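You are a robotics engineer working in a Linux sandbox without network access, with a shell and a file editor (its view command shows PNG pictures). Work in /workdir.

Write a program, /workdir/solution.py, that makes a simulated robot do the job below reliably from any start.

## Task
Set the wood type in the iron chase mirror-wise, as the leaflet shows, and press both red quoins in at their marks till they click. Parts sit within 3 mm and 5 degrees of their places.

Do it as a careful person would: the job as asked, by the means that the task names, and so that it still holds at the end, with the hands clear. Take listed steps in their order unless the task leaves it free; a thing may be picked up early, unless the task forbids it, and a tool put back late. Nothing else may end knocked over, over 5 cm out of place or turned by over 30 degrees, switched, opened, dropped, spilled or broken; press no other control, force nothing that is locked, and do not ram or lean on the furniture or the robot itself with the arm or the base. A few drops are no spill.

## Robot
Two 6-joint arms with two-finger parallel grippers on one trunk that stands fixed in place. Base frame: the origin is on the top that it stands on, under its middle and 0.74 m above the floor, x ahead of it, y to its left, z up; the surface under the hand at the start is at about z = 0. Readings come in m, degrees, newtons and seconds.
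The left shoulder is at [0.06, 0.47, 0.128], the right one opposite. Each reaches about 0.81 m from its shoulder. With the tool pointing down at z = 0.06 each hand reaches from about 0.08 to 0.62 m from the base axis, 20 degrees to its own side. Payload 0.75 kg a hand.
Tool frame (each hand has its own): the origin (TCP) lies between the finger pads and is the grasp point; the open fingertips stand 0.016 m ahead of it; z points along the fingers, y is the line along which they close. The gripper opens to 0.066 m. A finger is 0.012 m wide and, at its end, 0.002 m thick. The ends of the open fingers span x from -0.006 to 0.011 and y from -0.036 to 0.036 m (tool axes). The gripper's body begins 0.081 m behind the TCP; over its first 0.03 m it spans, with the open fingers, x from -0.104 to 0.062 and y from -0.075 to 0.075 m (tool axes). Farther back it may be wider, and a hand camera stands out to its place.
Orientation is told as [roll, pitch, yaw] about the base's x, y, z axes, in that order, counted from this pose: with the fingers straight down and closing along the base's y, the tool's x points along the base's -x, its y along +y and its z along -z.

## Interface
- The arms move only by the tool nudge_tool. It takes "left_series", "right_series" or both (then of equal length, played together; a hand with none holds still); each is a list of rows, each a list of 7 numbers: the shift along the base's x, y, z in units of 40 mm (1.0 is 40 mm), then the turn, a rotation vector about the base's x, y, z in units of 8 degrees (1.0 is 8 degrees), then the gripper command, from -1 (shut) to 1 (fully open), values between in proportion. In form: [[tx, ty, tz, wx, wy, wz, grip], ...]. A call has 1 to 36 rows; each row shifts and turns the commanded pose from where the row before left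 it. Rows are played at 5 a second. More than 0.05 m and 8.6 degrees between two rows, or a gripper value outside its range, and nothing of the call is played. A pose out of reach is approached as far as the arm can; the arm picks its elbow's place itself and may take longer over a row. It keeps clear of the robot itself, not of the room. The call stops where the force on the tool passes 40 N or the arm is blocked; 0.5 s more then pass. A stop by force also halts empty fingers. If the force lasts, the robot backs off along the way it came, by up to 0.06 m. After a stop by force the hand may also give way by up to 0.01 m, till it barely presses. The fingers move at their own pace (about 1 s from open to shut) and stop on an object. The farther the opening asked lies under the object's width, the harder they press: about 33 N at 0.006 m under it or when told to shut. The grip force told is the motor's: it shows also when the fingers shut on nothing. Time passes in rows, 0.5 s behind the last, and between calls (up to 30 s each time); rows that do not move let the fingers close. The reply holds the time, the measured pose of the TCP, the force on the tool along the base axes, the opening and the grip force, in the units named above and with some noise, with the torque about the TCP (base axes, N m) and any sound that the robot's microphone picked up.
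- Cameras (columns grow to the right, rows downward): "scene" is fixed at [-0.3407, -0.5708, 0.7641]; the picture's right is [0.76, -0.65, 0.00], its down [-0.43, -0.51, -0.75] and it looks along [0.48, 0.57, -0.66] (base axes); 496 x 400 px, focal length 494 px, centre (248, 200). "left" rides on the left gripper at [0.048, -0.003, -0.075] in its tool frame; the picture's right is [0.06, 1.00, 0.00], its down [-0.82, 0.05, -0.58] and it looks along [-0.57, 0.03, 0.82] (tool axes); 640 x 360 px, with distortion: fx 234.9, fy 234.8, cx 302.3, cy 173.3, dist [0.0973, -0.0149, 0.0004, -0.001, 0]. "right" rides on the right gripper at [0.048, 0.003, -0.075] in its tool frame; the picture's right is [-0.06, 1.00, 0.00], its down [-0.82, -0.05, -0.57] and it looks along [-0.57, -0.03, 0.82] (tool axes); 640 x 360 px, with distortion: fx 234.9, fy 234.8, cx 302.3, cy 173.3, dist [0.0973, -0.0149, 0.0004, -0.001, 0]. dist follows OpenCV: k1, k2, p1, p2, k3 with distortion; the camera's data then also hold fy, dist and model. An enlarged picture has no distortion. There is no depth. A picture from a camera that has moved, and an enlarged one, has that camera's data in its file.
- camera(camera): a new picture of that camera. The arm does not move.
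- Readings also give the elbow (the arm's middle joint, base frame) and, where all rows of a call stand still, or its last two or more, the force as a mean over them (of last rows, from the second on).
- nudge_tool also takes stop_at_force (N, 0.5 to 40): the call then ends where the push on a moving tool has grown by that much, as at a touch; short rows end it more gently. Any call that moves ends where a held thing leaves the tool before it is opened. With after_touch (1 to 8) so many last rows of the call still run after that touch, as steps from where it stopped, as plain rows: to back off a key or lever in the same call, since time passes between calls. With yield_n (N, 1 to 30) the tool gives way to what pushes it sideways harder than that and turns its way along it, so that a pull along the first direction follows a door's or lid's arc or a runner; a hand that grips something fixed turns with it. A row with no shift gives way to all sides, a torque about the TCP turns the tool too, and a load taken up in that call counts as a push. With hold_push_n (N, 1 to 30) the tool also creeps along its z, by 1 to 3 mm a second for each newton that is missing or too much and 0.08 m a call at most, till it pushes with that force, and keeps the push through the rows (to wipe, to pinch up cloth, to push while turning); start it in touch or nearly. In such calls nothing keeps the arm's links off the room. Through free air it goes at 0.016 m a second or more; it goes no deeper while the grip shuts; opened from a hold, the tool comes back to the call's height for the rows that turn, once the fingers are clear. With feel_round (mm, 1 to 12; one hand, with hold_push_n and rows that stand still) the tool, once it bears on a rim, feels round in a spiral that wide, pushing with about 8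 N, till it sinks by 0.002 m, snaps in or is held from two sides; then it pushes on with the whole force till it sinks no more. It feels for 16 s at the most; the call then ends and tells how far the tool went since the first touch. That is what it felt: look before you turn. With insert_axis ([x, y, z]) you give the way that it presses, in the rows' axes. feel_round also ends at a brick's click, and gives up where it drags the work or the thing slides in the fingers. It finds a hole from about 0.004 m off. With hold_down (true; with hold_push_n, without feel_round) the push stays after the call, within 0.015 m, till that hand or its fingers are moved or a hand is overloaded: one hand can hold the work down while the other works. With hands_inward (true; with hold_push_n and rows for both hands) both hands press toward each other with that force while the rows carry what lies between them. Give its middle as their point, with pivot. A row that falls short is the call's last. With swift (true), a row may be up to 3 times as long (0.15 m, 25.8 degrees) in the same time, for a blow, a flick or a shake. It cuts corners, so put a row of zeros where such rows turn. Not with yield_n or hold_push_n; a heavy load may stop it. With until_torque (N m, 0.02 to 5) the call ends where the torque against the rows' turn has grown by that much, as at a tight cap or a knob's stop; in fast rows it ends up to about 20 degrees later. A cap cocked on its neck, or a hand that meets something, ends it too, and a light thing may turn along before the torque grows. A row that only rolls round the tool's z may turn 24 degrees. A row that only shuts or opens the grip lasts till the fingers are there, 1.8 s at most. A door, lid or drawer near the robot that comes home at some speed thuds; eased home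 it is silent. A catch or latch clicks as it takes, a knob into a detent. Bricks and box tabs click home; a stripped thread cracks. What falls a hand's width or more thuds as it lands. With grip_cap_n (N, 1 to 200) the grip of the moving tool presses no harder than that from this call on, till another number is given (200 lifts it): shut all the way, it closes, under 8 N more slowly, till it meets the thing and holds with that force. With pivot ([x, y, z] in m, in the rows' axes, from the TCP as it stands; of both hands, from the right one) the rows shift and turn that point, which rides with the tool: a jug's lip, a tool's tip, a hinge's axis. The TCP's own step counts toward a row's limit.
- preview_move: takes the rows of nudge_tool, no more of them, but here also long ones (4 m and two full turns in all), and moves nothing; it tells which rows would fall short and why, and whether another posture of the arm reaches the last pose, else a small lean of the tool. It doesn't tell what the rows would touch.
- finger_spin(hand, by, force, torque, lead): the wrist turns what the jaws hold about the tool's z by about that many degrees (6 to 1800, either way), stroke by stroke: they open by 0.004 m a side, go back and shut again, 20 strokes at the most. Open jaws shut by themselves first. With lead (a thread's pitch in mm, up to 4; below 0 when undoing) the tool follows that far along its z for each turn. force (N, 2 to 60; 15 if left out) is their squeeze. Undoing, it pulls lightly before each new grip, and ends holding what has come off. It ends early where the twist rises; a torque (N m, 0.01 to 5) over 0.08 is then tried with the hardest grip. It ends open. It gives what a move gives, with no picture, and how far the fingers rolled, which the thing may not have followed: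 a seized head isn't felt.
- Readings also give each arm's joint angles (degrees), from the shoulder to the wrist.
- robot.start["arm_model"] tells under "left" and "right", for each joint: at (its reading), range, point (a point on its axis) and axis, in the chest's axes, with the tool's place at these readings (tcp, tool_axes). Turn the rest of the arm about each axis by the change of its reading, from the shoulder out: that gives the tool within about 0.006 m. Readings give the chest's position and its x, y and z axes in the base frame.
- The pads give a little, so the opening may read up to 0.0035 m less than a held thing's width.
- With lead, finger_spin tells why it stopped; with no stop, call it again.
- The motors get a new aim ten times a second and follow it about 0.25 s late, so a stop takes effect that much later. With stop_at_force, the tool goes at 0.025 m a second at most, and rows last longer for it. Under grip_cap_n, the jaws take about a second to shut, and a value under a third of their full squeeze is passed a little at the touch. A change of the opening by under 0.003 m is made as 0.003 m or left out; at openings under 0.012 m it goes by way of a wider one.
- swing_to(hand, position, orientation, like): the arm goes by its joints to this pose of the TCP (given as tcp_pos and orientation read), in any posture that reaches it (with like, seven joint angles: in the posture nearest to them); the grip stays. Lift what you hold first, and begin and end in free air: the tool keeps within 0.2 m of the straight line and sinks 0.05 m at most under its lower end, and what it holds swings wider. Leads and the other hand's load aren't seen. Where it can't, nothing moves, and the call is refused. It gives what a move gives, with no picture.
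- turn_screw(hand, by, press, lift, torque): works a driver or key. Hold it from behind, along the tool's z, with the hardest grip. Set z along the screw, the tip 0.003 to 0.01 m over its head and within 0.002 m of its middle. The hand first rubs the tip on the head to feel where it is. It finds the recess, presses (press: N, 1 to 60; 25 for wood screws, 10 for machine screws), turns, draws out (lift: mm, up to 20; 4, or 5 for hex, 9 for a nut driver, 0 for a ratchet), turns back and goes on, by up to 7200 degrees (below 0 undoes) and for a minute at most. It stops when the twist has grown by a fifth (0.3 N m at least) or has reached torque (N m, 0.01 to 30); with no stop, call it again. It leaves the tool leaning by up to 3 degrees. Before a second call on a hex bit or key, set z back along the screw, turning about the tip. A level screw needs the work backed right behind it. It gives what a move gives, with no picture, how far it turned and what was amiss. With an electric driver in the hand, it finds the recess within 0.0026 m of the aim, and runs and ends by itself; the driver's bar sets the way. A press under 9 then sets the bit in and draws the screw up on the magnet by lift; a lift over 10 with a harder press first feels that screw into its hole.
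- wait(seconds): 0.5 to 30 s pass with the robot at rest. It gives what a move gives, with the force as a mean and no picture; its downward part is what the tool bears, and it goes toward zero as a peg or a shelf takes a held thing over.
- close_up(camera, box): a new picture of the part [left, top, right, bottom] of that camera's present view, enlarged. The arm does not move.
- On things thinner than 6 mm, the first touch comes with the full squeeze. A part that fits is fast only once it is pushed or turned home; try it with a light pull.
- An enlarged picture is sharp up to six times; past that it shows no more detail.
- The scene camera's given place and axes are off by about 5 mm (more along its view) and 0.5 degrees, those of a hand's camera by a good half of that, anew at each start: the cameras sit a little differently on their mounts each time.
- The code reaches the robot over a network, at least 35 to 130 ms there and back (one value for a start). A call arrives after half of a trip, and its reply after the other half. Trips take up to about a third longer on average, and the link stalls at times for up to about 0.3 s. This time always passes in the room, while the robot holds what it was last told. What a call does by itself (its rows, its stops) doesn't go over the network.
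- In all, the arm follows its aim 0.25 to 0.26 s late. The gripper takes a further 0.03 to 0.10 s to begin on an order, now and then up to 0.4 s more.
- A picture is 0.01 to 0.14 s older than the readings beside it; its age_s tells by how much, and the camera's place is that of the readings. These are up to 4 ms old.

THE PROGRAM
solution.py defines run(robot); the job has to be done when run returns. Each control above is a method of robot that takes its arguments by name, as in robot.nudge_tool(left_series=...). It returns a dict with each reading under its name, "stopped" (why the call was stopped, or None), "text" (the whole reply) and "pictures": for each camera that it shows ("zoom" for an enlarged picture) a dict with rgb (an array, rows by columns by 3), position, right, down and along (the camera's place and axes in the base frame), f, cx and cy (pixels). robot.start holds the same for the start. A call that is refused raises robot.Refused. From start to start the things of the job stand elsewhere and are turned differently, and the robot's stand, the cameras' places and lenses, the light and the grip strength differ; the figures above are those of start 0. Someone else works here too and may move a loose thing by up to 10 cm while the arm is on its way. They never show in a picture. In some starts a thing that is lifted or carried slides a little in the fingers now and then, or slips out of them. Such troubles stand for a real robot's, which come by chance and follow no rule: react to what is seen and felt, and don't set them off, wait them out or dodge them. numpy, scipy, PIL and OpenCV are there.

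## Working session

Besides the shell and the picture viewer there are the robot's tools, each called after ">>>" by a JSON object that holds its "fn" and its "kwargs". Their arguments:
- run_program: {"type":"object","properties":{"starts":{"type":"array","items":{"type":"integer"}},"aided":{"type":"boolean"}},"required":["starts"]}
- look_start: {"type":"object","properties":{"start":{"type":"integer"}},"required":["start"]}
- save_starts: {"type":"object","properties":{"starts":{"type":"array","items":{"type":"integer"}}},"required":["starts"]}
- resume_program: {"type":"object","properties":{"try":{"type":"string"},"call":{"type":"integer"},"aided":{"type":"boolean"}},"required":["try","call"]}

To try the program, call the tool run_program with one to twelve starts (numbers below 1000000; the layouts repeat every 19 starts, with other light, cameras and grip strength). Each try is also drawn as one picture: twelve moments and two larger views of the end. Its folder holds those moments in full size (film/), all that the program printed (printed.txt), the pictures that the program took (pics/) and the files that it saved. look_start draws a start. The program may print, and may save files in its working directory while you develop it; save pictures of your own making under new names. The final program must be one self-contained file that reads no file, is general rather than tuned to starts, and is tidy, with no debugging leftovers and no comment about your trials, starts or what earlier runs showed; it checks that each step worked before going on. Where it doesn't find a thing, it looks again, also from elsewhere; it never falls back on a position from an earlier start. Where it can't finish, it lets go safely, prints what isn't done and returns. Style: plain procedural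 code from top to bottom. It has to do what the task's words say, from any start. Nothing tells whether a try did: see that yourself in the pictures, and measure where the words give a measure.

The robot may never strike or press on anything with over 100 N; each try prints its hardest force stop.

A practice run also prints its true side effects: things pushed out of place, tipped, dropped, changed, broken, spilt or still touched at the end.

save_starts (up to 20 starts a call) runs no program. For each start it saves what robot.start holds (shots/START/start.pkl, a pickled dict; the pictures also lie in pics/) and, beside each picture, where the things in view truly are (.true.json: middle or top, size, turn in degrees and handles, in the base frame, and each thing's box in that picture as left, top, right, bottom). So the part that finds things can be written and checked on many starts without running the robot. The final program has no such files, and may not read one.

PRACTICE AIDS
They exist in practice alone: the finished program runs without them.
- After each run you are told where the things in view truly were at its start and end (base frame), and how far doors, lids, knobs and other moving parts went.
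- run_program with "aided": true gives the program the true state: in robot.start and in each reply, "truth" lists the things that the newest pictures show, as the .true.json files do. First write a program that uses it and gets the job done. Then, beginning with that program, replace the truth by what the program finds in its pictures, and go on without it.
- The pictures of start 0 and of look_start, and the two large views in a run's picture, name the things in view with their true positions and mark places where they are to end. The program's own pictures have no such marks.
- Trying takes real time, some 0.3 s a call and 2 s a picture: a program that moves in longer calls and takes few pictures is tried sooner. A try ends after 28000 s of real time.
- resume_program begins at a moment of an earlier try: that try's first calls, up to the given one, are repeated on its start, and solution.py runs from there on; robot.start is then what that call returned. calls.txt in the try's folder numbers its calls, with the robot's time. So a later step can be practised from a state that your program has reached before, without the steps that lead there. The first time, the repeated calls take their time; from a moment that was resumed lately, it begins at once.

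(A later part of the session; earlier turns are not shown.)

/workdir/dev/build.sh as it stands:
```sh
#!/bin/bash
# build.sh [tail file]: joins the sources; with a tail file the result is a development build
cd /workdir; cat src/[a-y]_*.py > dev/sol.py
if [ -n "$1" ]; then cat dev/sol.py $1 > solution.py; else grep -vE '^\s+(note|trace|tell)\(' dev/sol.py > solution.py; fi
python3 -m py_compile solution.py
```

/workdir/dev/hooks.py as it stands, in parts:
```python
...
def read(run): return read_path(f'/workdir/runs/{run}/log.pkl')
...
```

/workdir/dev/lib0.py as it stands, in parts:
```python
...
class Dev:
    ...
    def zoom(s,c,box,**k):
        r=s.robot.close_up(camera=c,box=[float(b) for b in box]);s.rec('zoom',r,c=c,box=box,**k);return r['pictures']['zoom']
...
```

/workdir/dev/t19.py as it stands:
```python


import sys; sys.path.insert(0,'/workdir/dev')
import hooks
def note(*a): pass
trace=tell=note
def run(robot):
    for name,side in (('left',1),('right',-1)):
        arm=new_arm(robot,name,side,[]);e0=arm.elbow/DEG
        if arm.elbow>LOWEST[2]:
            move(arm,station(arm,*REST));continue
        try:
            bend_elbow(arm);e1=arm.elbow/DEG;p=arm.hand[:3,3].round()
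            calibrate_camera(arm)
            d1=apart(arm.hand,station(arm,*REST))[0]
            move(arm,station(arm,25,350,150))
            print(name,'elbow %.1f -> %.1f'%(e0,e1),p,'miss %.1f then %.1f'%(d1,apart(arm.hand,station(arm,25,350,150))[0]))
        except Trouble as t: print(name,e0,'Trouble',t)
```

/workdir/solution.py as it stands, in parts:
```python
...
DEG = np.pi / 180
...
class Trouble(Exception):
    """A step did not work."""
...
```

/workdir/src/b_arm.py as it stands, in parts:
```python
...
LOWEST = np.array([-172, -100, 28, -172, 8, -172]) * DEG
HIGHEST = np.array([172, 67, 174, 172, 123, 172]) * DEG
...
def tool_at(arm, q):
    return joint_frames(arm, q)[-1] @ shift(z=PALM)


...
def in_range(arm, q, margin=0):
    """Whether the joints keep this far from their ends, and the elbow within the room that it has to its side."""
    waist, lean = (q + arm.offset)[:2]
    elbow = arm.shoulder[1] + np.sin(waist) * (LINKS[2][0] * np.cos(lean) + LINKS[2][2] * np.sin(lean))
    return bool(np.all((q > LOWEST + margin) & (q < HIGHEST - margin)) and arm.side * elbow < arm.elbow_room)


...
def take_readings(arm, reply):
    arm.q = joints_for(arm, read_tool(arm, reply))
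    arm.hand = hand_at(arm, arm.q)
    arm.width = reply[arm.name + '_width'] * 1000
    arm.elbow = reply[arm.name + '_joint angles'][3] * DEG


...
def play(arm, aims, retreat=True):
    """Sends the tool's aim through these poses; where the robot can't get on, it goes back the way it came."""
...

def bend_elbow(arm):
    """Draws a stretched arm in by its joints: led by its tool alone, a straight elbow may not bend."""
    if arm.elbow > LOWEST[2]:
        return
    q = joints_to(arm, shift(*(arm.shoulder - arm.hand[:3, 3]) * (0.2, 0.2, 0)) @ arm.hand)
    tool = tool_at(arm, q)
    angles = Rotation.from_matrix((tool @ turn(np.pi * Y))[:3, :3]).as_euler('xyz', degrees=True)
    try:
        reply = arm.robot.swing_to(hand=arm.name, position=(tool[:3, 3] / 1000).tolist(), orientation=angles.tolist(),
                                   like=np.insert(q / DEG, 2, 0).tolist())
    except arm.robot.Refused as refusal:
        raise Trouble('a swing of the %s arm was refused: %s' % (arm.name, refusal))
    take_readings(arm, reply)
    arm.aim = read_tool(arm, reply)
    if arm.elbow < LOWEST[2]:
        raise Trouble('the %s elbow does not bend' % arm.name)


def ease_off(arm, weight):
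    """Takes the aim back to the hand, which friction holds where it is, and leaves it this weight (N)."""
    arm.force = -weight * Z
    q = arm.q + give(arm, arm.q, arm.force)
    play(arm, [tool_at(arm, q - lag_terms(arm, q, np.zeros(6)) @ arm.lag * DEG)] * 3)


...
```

```bash
cd /workdir && cat dev/ends.py && python3 dev/ends.py 068; sed -n 1,157p src/i_run.py
```

```text
import sys, glob, cv2, numpy as np
from PIL import Image
tiles=[]
for d in sorted(glob.glob('runs/%s_start*' % sys.argv[1])):
    f=sorted(glob.glob(d+'/film/*.png'))[-1]
    im=np.array(Image.open(f).convert('RGB'))
    t=cv2.resize(im[160:340,200:380],None,fx=2.2,fy=2.2,interpolation=cv2.INTER_CUBIC)
    cv2.putText(t,d[-4:],(4,18),0,0.6,(255,255,0),2)
    tiles.append(t)
while len(tiles)%4: tiles.append(0*tiles[0])
Image.fromarray(np.vstack([np.hstack(tiles[i:i+4]) for i in range(0,len(tiles),4)])).save('view/ends.png')
# ---------------------------------------------------------------- the job

FAINT = 50          # a fit of no more merit than this says nothing of a part's kind


def new_slot(kind, home, after, short, low, tilt=0, gap=3.5, lean=0, rock=0):
    """Where a part belongs in the chase, and how it goes in after those of the given slots.

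    It comes down this much short of its place and a gap to the right of it, till its left end is this
    low over the floor. Tilted (degrees), it rests with its right end on the rim while it slides left.
    It leans (N) on what lies beyond it, and is rocked back (degrees) to give the far finger room.
    """
    return Record(kind=kind, home=home, after=after, short=short, low=low, tilt=tilt * DEG, gap=gap, lean=lean,
                  rock=rock * DEG, part=None, tries=0, failed=[], surveys=[2, 6])


def new_row(kinds, far, short):
    left, slots = BREADTH, []
    for kind in kinds:
        home = upright(far - TYPE_LENGTH / 2, left - 0.25 - kind.size[0] / 2, 0, -np.pi / 2)
        slots.append(new_slot(kind, home, slots[-1:], short, 14 if len(slots) == len(kinds) - 1 else 2.5))
        left -= kind.size[0] + 0.25
    return slots


def new_stages():
    """The slots in the leaflet's order, in groups that are filled and then pushed home together."""
    first, thin, second, thick, quoins = DEPTH - np.cumsum([0, TYPE_LENGTH, THIN.size[1], TYPE_LENGTH, THICK.size[1]])
    row = new_row(FIRST_ROW, first, 6.5)
    groups = (row + [new_slot(THIN, upright((thin + second) / 2, 0, 0, -np.pi / 2), row, 9, 0, 3.3, 6)],
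              new_row(SECOND_ROW, second, 9),
              [new_slot(THICK, upright((thick + quoins) / 2, 0, 0, -np.pi / 2), [], 5, 0, 3.3, 6, 1, 8)],
              [new_slot(QUOIN, shift((quoins - DEPTH) / 2, y), [], 0, 2, 6.5, 3.5, 1) for y in (MARK, -MARK)])
    return [Record(slots=slots, pushes=4, measured=True) for slots in groups]


def look_round(job, spot):
    """Wide views of the table round this spot."""
    arm = min(job.arms, key=lambda arm: np.linalg.norm((spot - arm.shoulder)[:2]))
    line = spot - arm.shoulder
    bearing, radius = -arm.side * np.arctan2(line[1], line[0]) / DEG, np.hypot(*line[:2])
    views = []
    for roll, aside, short in ((0, 0, 0), (90, 0, 0), (-90, 0, 0), (0, 0, 90), (45, -70, -30), (-45, 70, -30)):
        distance = np.clip(radius - short, 190, 480)
        hand = station(arm, bearing + aside / distance / DEG, distance, 170, roll)
        if cost_at(arm, shift(z=-HOVER) @ hand, OPEN, room_without(job, None)) < 20 and trunk_room(hand, OPEN) > 40:
            arm.opening = OPEN
            travel(job, arm, hand)
            views.append(look(arm))
    return views


def find_again(job, lost):
    """Seeks a part round the place where it was lost; over other things, it may have come to lie on them."""
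    spot = middle_of(lost.kind, lost.pose)
    views = look_round(job, spot)
    below = apply(lost.pose, part_points(lost.kind)) * (1, 1, 0) + 5 * Z
    if views and lost.sure and clearance(below, stacked(in_the_way(job, lost))).min() < 10:
        find_perched(job, views, lost.kind, spot)
    for level in (0, FLOOR):
        find_parts(job, views, lost.kind, level)


def choose(job, slot):
    """A loose part that is of the slot's kind, or else the likeliest to be; looks for more where there is none.

    Of two like parts it is the nearer; of a spacer there is only one, so it is the one that was seen best.
    """
    kind = slot.kind
    while job.lost:
        find_again(job, job.lost.pop())
    while True:
        loose = [part for part in job.parts if not (part.slot or part.barred) and part.kind.colour == kind.colour]
        fitting = [part for part in loose if part.kind is kind]
        if fitting and kind.colour == 'grey':
            return max(fitting, key=lambda part: (part.sure, part.merit))
        if fitting:
            return min(fitting, key=lambda part: apart(part.pose, job.chase @ slot.home)[0])
        doubtful = [(max(part.rivals.get(kind.name, 0), FAINT) / part.merit, part) for part in loose
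                    if not part.sure and part.kind.long == kind.long and part.pose[2, 2] > 0.9]
        likeness, part = max(doubtful, key=lambda one: one[0], default=(0, None))
        if likeness > 0.3 * len(slot.surveys):
            part.kind = kind
            return part
        if not slot.surveys:
            raise Trouble('the %s is nowhere to be seen' % kind.name)
        aside = slot.surveys.pop()
        for arm in job.arms:
            arm.opening = OPEN
            travel(job, arm, station(arm, *REST))
            views = survey(arm, aside)
            for level in (0, FLOOR):
                find_parts(job, views, kind, level)


def recover(job, on_the_spot=False):
    """Leaves both hands empty and in free air; what they hold goes to a free place, or down on the spot."""
    for arm in job.arms:
        load = arm.load
        if load and arm.width < span(load.part.kind, load.grip) - 4:
            load.part.pose, arm.load = arm.hand @ inv(load.grip), None
            lose(job, load.part)
        if arm.load and on_the_spot:
            lay_down(job, arm)
        if arm.load is None and 1 < arm.width < 50 and arm.opening == 0:
            set_jaws(arm, arm.width + 6)
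        if arm.hand[2, 3] < 55:
            rise(arm, 60 - arm.hand[2, 3], 40)
        if arm.load:
            kind, room = load.part.kind, room_without(job, load.part)
            rests = [way_down(arm, kind, load.grip, pose, room) for pose, _ in
                     free_rests(job, kind, room, 400, load.grip[:3, 2])]
            rest = min(rests, key=lambda rest: rest.cost)
            if rest.cost == np.inf:
                raise Trouble('there is no room to put the %s down' % kind.name)
            put_down(job, arm, rest)


def stands_ready(job, part, slot):
    """Whether a loose part already stands in the chase as it would after being set down there."""
    place = nearest_like(part.kind, place_of(job, part), slot.home)
    x, y, z = (place - slot.home)[:3, 3]
    return -slot.short - 9 < x < 3 and abs(y) < 10 and abs(z) < 3 and apart(place, slot.home)[1] < 10 * DEG


def fill(job, slot):
    """Brings a part for this slot one step nearer to it."""
    part = choose(job, slot)
    if part.kind is not QUOIN and stands_ready(job, part, slot):
        part.pose = job.chase @ standing(part.kind, nearest_like(part.kind, place_of(job, part), slot.home))
        slot.part, part.slot = part, slot
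        inspect(job, [slot])
        return
    endings = endings_for(job, part.kind, way_in(job, slot)[0], slot.tilt, slot.failed)
    step = plan(job, part, endings, slot.failed)
    tell(part, step)
    slot.failed.append(step)
    part.pose = part.pose @ step.half
    pick_up(job, part, step)
    if step.rest:
        put_down(job, step.arm, step.rest)
    elif lies_flat(part.kind, part.pose):
        hand_over(job, step.arm)
    else:
        insert(job, step.arm, slot)
    slot.failed.pop()


def next_step(job):
    """Does the first thing that is missing; tells whether there was any that is still worth trying."""
    for stage in job.stages:
        for slot in stage.slots:
            if slot.part is None:
                slot.tries += 1
                if slot.tries <= 12:
                    fill(job, slot)
                return slot.tries <= 12
```

View /workdir/view/ends.png

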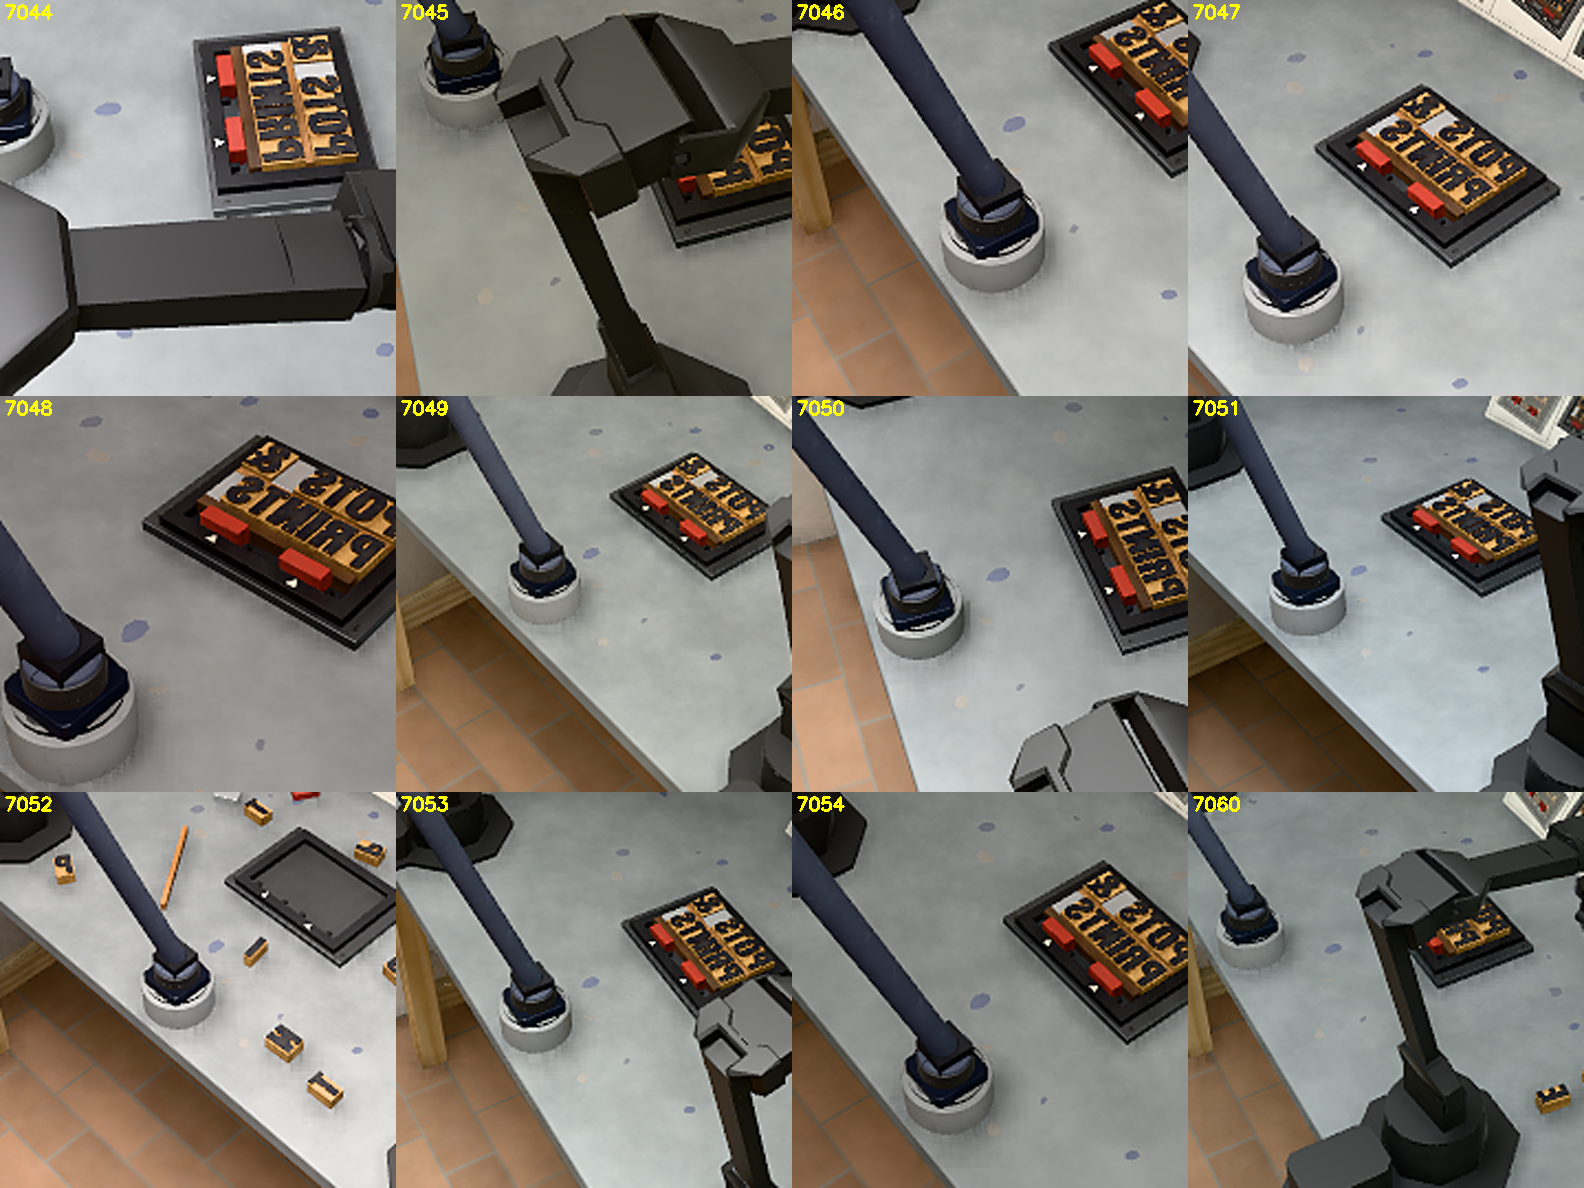

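```bash
cd /workdir && cp final_v5.py solution.py && python3 - <<'E'
import re
s=open('src/b_arm.py').read()
a=s.index('def bend_elbow'); b=s.index('def ease_off')
s=s[:a]+'''def bend_elbow(arm):
    """Draws a stretched arm in. A straight elbow may bend either way; with the wrist at its stop, only forward."""
    if arm.q[2] > LOWEST[2]:
        return
    tilt = np.array([0, 0, 0, 0, HIGHEST[4] + 6 * DEG - arm.q[4], 0])
    bend = np.array([0, -0.5, 1, 0, -0.5, 0]) * 45 * DEG
    shares = [(0.6, 0)] * 2 + [(1, 0)] * 5 + [(1, 0.33), (1, 0.67), (1, 1), (0.5, 1), (0, 1), (0, 1)]
    play(arm, [tool_at(arm, arm.q + tilted * tilt + bent * bend) for tilted, bent in shares], False)
    if arm.q[2] < LOWEST[2]:
        raise Trouble('the %s elbow does not bend' % arm.name)


'''+s[b:]
s=s.replace("    arm.elbow = reply[arm.name + '_joint angles'][3] * DEG\n","")
open('src/b_arm.py','w').write(s)
t=open('dev/t19.py').read().replace('arm.elbow','arm.q[2]')
open('dev/t19.py','w').write(t)
E
dev/build.sh dev/t19.py; grep -n "\.elbow\b" solution.py; python3 - <<'E'
import glob,cv2,numpy as np
tiles=[]
for s in (7045,7060):
    fs=sorted(glob.glob('/workdir/runs/068_start%d/pics/*zoom.png'%s))[-3:]
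    tiles.append(np.hstack([cv2.resize(cv2.imread(f),(520,330)) for f in fs]))
cv2.imwrite('/workdir/view/a.png',np.vstack(tiles))
E
```

```text
(no output)
```

>>> {"fn": "run_program", "kwargs": {"starts": [7052,4063,5,1,4039,4028]}}

```text
start 7052: the program ran to its end; ended at 13 s after 5 calls; force stops 0; side effects: none; picture: runs/074_start7052/film.png
truly, at the start (base frame, m): letter p block middle [0.402, 0.0, 0.012], turned -167.0 degrees; letter o block middle [0.256, -0.187, 0.012], turned 82.0 degrees; letter t block middle [0.029, -0.251, 0.012], turned 1.0 degrees; letter s block middle [0.258, 0.451, 0.012], turned -44.0 degrees; wide spacer middle [0.34, 0.256, 0.008], turned 25.0 degrees; ampersand block middle [0.467, -0.056, 0.012], turned 140.0 degrees; thin reglet middle [0.169, 0.196, 0.008], turned -144.0 degrees; letter p block middle [0.043, 0.31, 0.012], turned -30.0 degrees; letter r block middle [0.526, -0.254, 0.012], turned -118.0 degrees; letter i block middle [0.132, -0.018, 0.012], turned 99.0 degrees; letter n block middle [0.046, -0.161, 0.012], turned -178.0 degrees; letter t block middle [0.345, 0.19, 0.012], turned 0.0 degrees; letter s block middle [0.299, -0.292, 0.012], turned 43.0 degrees; narrow spacer middle [0.397, 0.294, 0.008], turned -141.0 degrees; thick reglet middle [0.383, -0.261, 0.008], turned 84.0 degrees; wedge quoin middle [0.438, 0.173, 0.008], turned 149.0 degrees
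truly, at the end (base frame, m): letter p block middle [0.402, 0.0, 0.012], turned -167.0 degrees; letter o block middle [0.256, -0.187, 0.012], turned 82.0 degrees; letter t block middle [0.029, -0.251, 0.012], turned 1.0 degrees; letter s block middle [0.258, 0.451, 0.012], turned -44.0 degrees; wide spacer middle [0.34, 0.256, 0.008], turned 25.0 degrees; ampersand block middle [0.467, -0.056, 0.012], turned 140.0 degrees; thin reglet middle [0.169, 0.196, 0.008], turned -144.0 degrees; letter p block middle [0.043, 0.31, 0.012], turned -30.0 degrees; letter r block middle [0.526, -0.254, 0.012], turned -118.0 degrees; letter i block middle [0.132, -0.018, 0.012], turned 99.0 degrees; letter n block middle [0.046, -0.161, 0.012], turned -178.0 degrees; letter t block middle [0.345, 0.19, 0.012], turned 0.0 degrees; letter s block middle [0.299, -0.292, 0.012], turned 43.0 degrees; narrow spacer middle [0.397, 0.294, 0.008], turned -141.0 degrees; thick reglet middle [0.383, -0.261, 0.008], turned 84.0 degrees; wedge quoin middle [0.438, 0.173, 0.008], turned 149.0 degrees
right elbow 14.5 -> 59.5 [323. -66. 167.] miss 13.5 then 4.1

start 4063: the program ran to its end; ended at 13 s after 5 calls; force stops 0; side effects: none; picture: runs/074_start4063/film.png
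truly, at the start (base frame, m): letter p block middle [0.13, -0.197, 0.012], turned 88.0 degrees; letter o block middle [0.122, 0.1, 0.012], turned -49.0 degrees; letter t block middle [0.115, -0.305, 0.012], turned -69.0 degrees; letter s block middle [0.098, 0.327, 0.012], turned 110.0 degrees; wide spacer middle [0.447, 0.375, 0.008], turned 76.0 degrees; ampersand block middle [0.117, 0.196, 0.012], turned 128.0 degrees; thin reglet middle [0.292, 0.524, 0.008], turned 142.0 degrees; letter p block middle [0.455, 0.303, 0.012], turned 20.0 degrees; letter r block middle [0.409, -0.06, 0.012], turned -22.0 degrees; letter i block middle [0.318, -0.045, 0.012], turned -8.0 degrees; letter n block middle [0.117, -0.091, 0.012], turned 133.0 degrees; letter t block middle [0.334, 0.377, 0.012], turned 86.0 degrees; letter s block middle [0.216, -0.092, 0.012], turned -120.0 degrees; narrow spacer middle [0.298, 0.292, 0.008], turned -112.0 degrees; thick reglet middle [0.314, -0.167, 0.008], turned 70.0 degrees; wedge quoin middle [0.422, 0.229, 0.008], turned -176.0 degrees
truly, at the end (base frame, m): letter p block middle [0.13, -0.197, 0.012], turned 88.0 degrees; letter o block middle [0.122, 0.1, 0.012], turned -49.0 degrees; letter t block middle [0.115, -0.305, 0.012], turned -69.0 degrees; letter s block middle [0.098, 0.327, 0.012], turned 110.0 degrees; wide spacer middle [0.447, 0.375, 0.008], turned 76.0 degrees; ampersand block middle [0.117, 0.196, 0.012], turned 128.0 degrees; thin reglet middle [0.292, 0.524, 0.008], turned 142.0 degrees; letter p block middle [0.455, 0.303, 0.012], turned 20.0 degrees; letter r block middle [0.409, -0.06, 0.012], turned -22.0 degrees; letter i block middle [0.318, -0.045, 0.012], turned -8.0 degrees; letter n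 block middle [0.117, -0.091, 0.012], turned 133.0 degrees; letter t block middle [0.334, 0.377, 0.012], turned 86.0 degrees; letter s block middle [0.216, -0.092, 0.012], turned -120.0 degrees; narrow spacer middle [0.298, 0.292, 0.008], turned -112.0 degrees; thick reglet middle [0.314, -0.167, 0.008], turned 70.0 degrees; wedge quoin middle [0.422, 0.229, 0.008], turned -176.0 degrees
right elbow 11.2 -> 56.3 [268. -28. 167.] miss 13.3 then 6.6

start 5: the program ran to its end; ended at 14 s after 5 calls; force stops 0; side effects: none; picture: runs/074_start5/film.png
truly, at the start (base frame, m): letter p block middle [0.223, -0.188, 0.012], turned 102.0 degrees; letter o block middle [0.253, 0.351, 0.012], turned 111.0 degrees; letter t block middle [0.369, -0.101, 0.012], turned -67.0 degrees; letter s block middle [0.061, 0.271, 0.012], turned 98.0 degrees; wide spacer middle [0.232, 0.272, 0.008], turned 72.0 degrees; ampersand block middle [0.418, 0.11, 0.012], turned -18.0 degrees; thin reglet middle [0.38, 0.316, 0.008], turned -93.0 degrees; letter p block middle [0.244, 0.536, 0.012], turned 77.0 degrees; letter r block middle [0.124, -0.024, 0.012], turned -13.0 degrees; letter i block middle [0.456, 0.244, 0.012], turned -125.0 degrees; letter n block middle [0.449, -0.059, 0.012], turned 56.0 degrees; letter t block middle [0.148, 0.115, 0.012], turned -70.0 degrees; letter s block middle [0.133, -0.175, 0.012], turned -33.0 degrees; narrow spacer middle [0.334, 0.381, 0.008], turned 20.0 degrees; thick reglet middle [0.458, -0.222, 0.008], turned 44.0 degrees; wedge quoin middle [0.455, 0.175, 0.008], turned -154.0 degrees
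truly, at the end (base frame, m): letter p block middle [0.223, -0.188, 0.012], turned 102.0 degrees; letter o block middle [0.253, 0.351, 0.012], turned 111.0 degrees; letter t block middle [0.369, -0.101, 0.012], turned -67.0 degrees; letter s block middle [0.061, 0.271, 0.012], turned 98.0 degrees; wide spacer middle [0.232, 0.272, 0.008], turned 72.0 degrees; ampersand block middle [0.418, 0.11, 0.012], turned -18.0 degrees; thin reglet middle [0.38, 0.316, 0.008], turned -93.0 degrees; letter p block middle [0.244, 0.536, 0.012], turned 77.0 degrees; letter r block middle [0.124, -0.024, 0.012], turned -13.0 degrees; letter i block middle [0.456, 0.244, 0.012], turned -125.0 degrees; letter n block middle [0.449, -0.059, 0.012], turned 56.0 degrees; letter t block middle [0.148, 0.115, 0.012], turned -70.0 degrees; letter s block middle [0.133, -0.175, 0.012], turned -33.0 degrees; narrow spacer middle [0.334, 0.381, 0.008], turned 20.0 degrees; thick reglet middle [0.458, -0.222, 0.008], turned 44.0 degrees; wedge quoin middle [0.455, 0.175, 0.008], turned -154.0 degrees
right elbow 11.9 -> 58.3 [267. -32. 167.] miss 13.0 then 2.2

start 1: the program ran to its end; ended at 13 s after 5 calls; force stops 0; side effects: none; picture: runs/074_start1/film.png
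truly, at the start (base frame, m): letter p block middle [0.139, -0.233, 0.012], turned -25.0 degrees; letter o block middle [0.191, 0.216, 0.012], turned 89.0 degrees; letter t block middle [0.452, -0.183, 0.012], turned 75.0 degrees; letter s block middle [0.035, 0.294, 0.012], turned -61.0 degrees; wide spacer middle [0.335, 0.281, 0.008], turned 119.0 degrees; ampersand block middle [0.174, -0.119, 0.012], turned 169.0 degrees; thin reglet middle [0.402, 0.249, 0.008], turned 90.0 degrees; letter p block middle [0.305, 0.2, 0.012], turned -90.0 degrees; letter r block middle [0.148, 0.0, 0.012], turned 123.0 degrees; letter i block middle [0.273, 0.293, 0.012], turned -33.0 degrees; letter n block middle [0.454, -0.032, 0.012], turned 158.0 degrees; letter t block middle [0.048, 0.107, 0.012], turned 30.0 degrees; narrow spacer middle [0.082, 0.216, 0.008], turned -137.0 degrees; thick reglet middle [0.416, -0.308, 0.008], turned 169.0 degrees; wedge quoin middle [0.43, 0.099, 0.008], turned -100.0 degrees; wedge quoin middle [0.448, -0.107, 0.008], turned 113.0 degrees
truly, at the end (base frame, m): letter p block middle [0.139, -0.233, 0.012], turned -25.0 degrees; letter o block middle [0.191, 0.216, 0.012], turned 89.0 degrees; letter t block middle [0.452, -0.183, 0.012], turned 75.0 degrees; letter s block middle [0.035, 0.294, 0.012], turned -61.0 degrees; wide spacer middle [0.335, 0.281, 0.008], turned 119.0 degrees; ampersand block middle [0.174, -0.119, 0.012], turned 169.0 degrees; thin reglet middle [0.402, 0.249, 0.008], turned 90.0 degrees; letter p block middle [0.305, 0.2, 0.012], turned -90.0 degrees; letter r block middle [0.148, 0.0, 0.012], turned 123.0 degrees; letter i block middle [0.273, 0.293, 0.012], turned -33.0 degrees; letter n block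 middle [0.454, -0.032, 0.012], turned 158.0 degrees; letter t block middle [0.048, 0.107, 0.012], turned 30.0 degrees; narrow spacer middle [0.082, 0.216, 0.008], turned -137.0 degrees; thick reglet middle [0.416, -0.308, 0.008], turned 169.0 degrees; wedge quoin middle [0.43, 0.099, 0.008], turned -100.0 degrees; wedge quoin middle [0.448, -0.107, 0.008], turned 113.0 degrees
right elbow 13.9 -> 58.9 [324. -66. 167.] miss 12.4 then 1.6

start 4039: the program ran to its end; ended at 13 s after 5 calls; force stops 0; side effects: none; picture: runs/074_start4039/film.png
truly, at the start (base frame, m): letter p block middle [0.079, -0.274, 0.012], turned -81.0 degrees; letter o block middle [0.361, 0.14, 0.012], turned 6.0 degrees; letter t block middle [0.313, -0.296, 0.012], turned -27.0 degrees; letter s block middle [0.434, 0.073, 0.012], turned 49.0 degrees; wide spacer middle [0.079, -0.031, 0.008], turned -152.0 degrees; ampersand block middle [0.374, -0.386, 0.012], turned 105.0 degrees; thin reglet middle [0.156, 0.276, 0.008], turned -42.0 degrees; letter p block middle [0.23, 0.073, 0.012], turned -52.0 degrees; letter r block middle [0.151, -0.192, 0.012], turned 7.0 degrees; letter i block middle [0.081, -0.112, 0.012], turned 155.0 degrees; letter n block middle [0.441, -0.366, 0.012], turned -7.0 degrees; letter t block middle [0.255, 0.156, 0.012], turned 115.0 degrees; letter s block middle [0.384, -0.281, 0.012], turned -153.0 degrees; narrow spacer middle [0.082, 0.053, 0.008], turned -31.0 degrees; thick reglet middle [0.555, -0.39, 0.008], turned -71.0 degrees; wedge quoin middle [0.44, -0.119, 0.008], turned 131.0 degrees
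truly, at the end (base frame, m): letter p block middle [0.079, -0.274, 0.012], turned -81.0 degrees; letter o block middle [0.361, 0.14, 0.012], turned 6.0 degrees; letter t block middle [0.313, -0.296, 0.012], turned -27.0 degrees; letter s block middle [0.434, 0.073, 0.012], turned 49.0 degrees; wide spacer middle [0.079, -0.031, 0.008], turned -152.0 degrees; ampersand block middle [0.374, -0.386, 0.012], turned 105.0 degrees; thin reglet middle [0.156, 0.276, 0.008], turned -42.0 degrees; letter p block middle [0.23, 0.073, 0.012], turned -52.0 degrees; letter r block middle [0.151, -0.192, 0.012], turned 7.0 degrees; letter i block middle [0.081, -0.112, 0.012], turned 155.0 degrees; letter n block middle [0.441, -0.366, 0.012], turned -7.0 degrees; letter t block middle [0.255, 0.156, 0.012], turned 115.0 degrees; letter s block middle [0.384, -0.281, 0.012], turned -153.0 degrees; narrow spacer middle [0.082, 0.053, 0.008], turned -31.0 degrees; thick reglet middle [0.555, -0.39, 0.008], turned -71.0 degrees; wedge quoin middle [0.44, -0.119, 0.008], turned 131.0 degrees
left elbow 18.0 -> 63.1 [319.  74. 164.] miss 11.8 then 4.1

start 4028: the program ran to its end; ended at 13 s after 5 calls; force stops 0; side effects: none; picture: runs/074_start4028/film.png
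truly, at the start (base frame, m): letter p block middle [0.109, -0.023, 0.012], turned 157.0 degrees; letter o block middle [0.318, 0.181, 0.012], turned 28.0 degrees; letter t block middle [0.366, -0.162, 0.012], turned 69.0 degrees; letter s block middle [0.446, 0.377, 0.012], turned -167.0 degrees; wide spacer middle [0.424, 0.047, 0.008], turned -162.0 degrees; ampersand block middle [0.289, -0.214, 0.012], turned 163.0 degrees; thin reglet middle [0.266, 0.317, 0.008], turned 141.0 degrees; letter p block middle [0.014, 0.31, 0.012], turned 65.0 degrees; letter r block middle [0.504, -0.312, 0.012], turned 177.0 degrees; letter i block middle [0.159, 0.295, 0.012], turned -111.0 degrees; letter n block middle [0.158, -0.152, 0.012], turned -13.0 degrees; letter t block middle [0.097, 0.174, 0.012], turned 144.0 degrees; letter s block middle [0.326, -0.283, 0.012], turned 133.0 degrees; narrow spacer middle [0.147, 0.074, 0.008], turned 179.0 degrees; thick reglet middle [0.056, -0.241, 0.008], turned -98.0 degrees; wedge quoin middle [0.385, 0.152, 0.008], turned -175.0 degrees
truly, at the end (base frame, m): letter p block middle [0.109, -0.023, 0.012], turned 157.0 degrees; letter o block middle [0.318, 0.181, 0.012], turned 28.0 degrees; letter t block middle [0.366, -0.162, 0.012], turned 69.0 degrees; letter s block middle [0.446, 0.377, 0.012], turned -167.0 degrees; wide spacer middle [0.424, 0.047, 0.008], turned -162.0 degrees; ampersand block middle [0.289, -0.214, 0.012], turned 163.0 degrees; thin reglet middle [0.266, 0.317, 0.008], turned 141.0 degrees; letter p block middle [0.014, 0.31, 0.012], turned 65.0 degrees; letter r block middle [0.504, -0.312, 0.012], turned 177.0 degrees; letter i block middle [0.159, 0.295, 0.012], turned -111.0 degrees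; letter n block middle [0.158, -0.152, 0.012], turned -13.0 degrees; letter t block middle [0.097, 0.174, 0.012], turned 144.0 degrees; letter s block middle [0.326, -0.283, 0.012], turned 133.0 degrees; narrow spacer middle [0.147, 0.074, 0.008], turned 179.0 degrees; thick reglet middle [0.056, -0.241, 0.008], turned -98.0 degrees; wedge quoin middle [0.385, 0.152, 0.008], turned -175.0 degrees
right elbow 17.9 -> 62.9 [262. -42. 166.] miss 12.0 then 2.7
```

View /workdir/view/a.png

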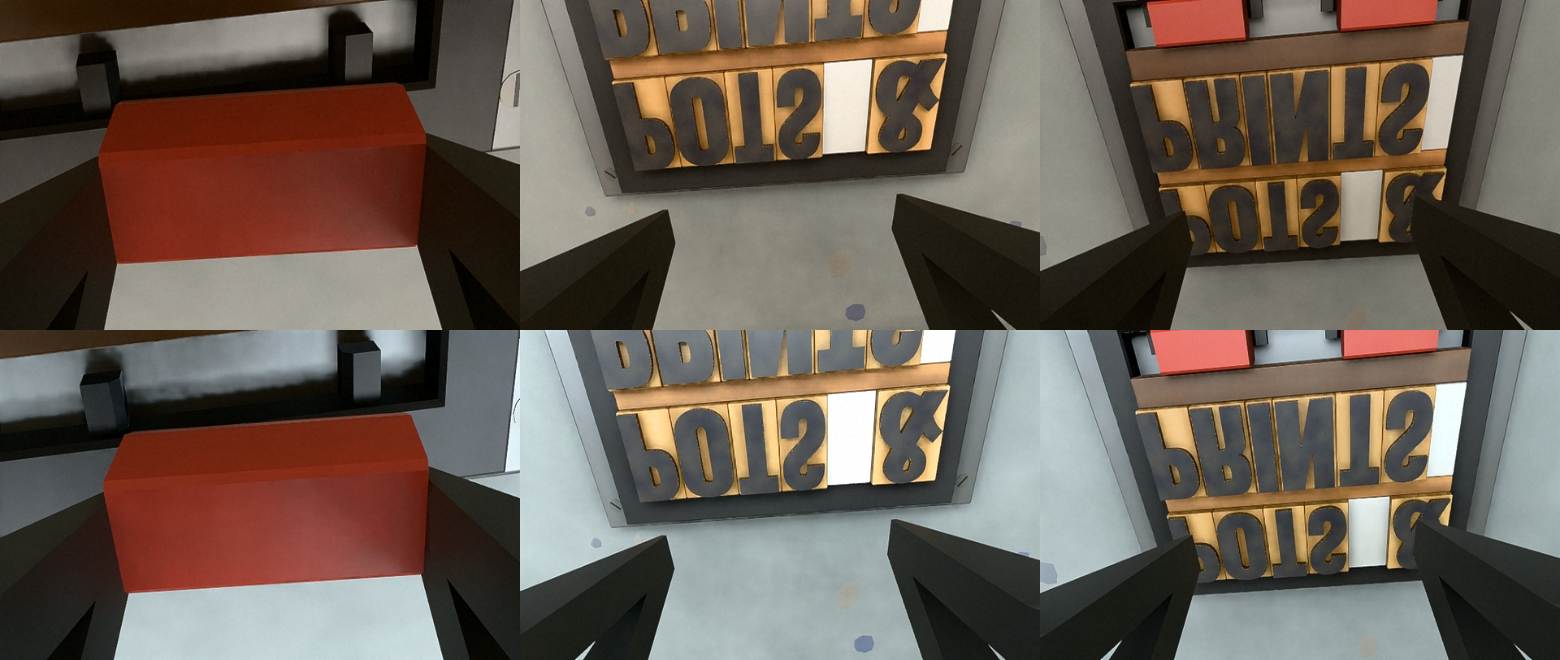

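```bash
cd /workdir && dev/build.sh && cp solution.py final_v6.py && cp -r src src_v17 && grep -cE "note\(|trace\(|tell\(|job_chase|dbg|hooks|open\(|pickle|truth" solution.py; awk 'length>120' solution.py | wc -l; wc -l solution.py; diff final_v5.py solution.py; python3 -m pyflakes solution.py 2>&1 | head
```

```text
0
0
2120 solution.py
306a307,318
> def bend_elbow(arm):
>     """Draws a stretched arm in. A straight elbow may bend either way; with the wrist at its stop, only forward."""
>     if arm.q[2] > LOWEST[2]:
>         return
>     tilt = np.array([0, 0, 0, 0, HIGHEST[4] + 6 * DEG - arm.q[4], 0])
>     bend = np.array([0, -0.5, 1, 0, -0.5, 0]) * 45 * DEG
>     shares = [(0.6, 0)] * 2 + [(1, 0)] * 5 + [(1, 0.33), (1, 0.67), (1, 1), (0.5, 1), (0, 1), (0, 1)]
>     play(arm, [tool_at(arm, arm.q + tilted * tilt + bent * bend) for tilted, bent in shares], False)
>     if arm.q[2] < LOWEST[2]:
>         raise Trouble('the %s elbow does not bend' % arm.name)
> 
> 
2039a2052
>         bend_elbow(arm)
python3.13: No module named pyflakes
```

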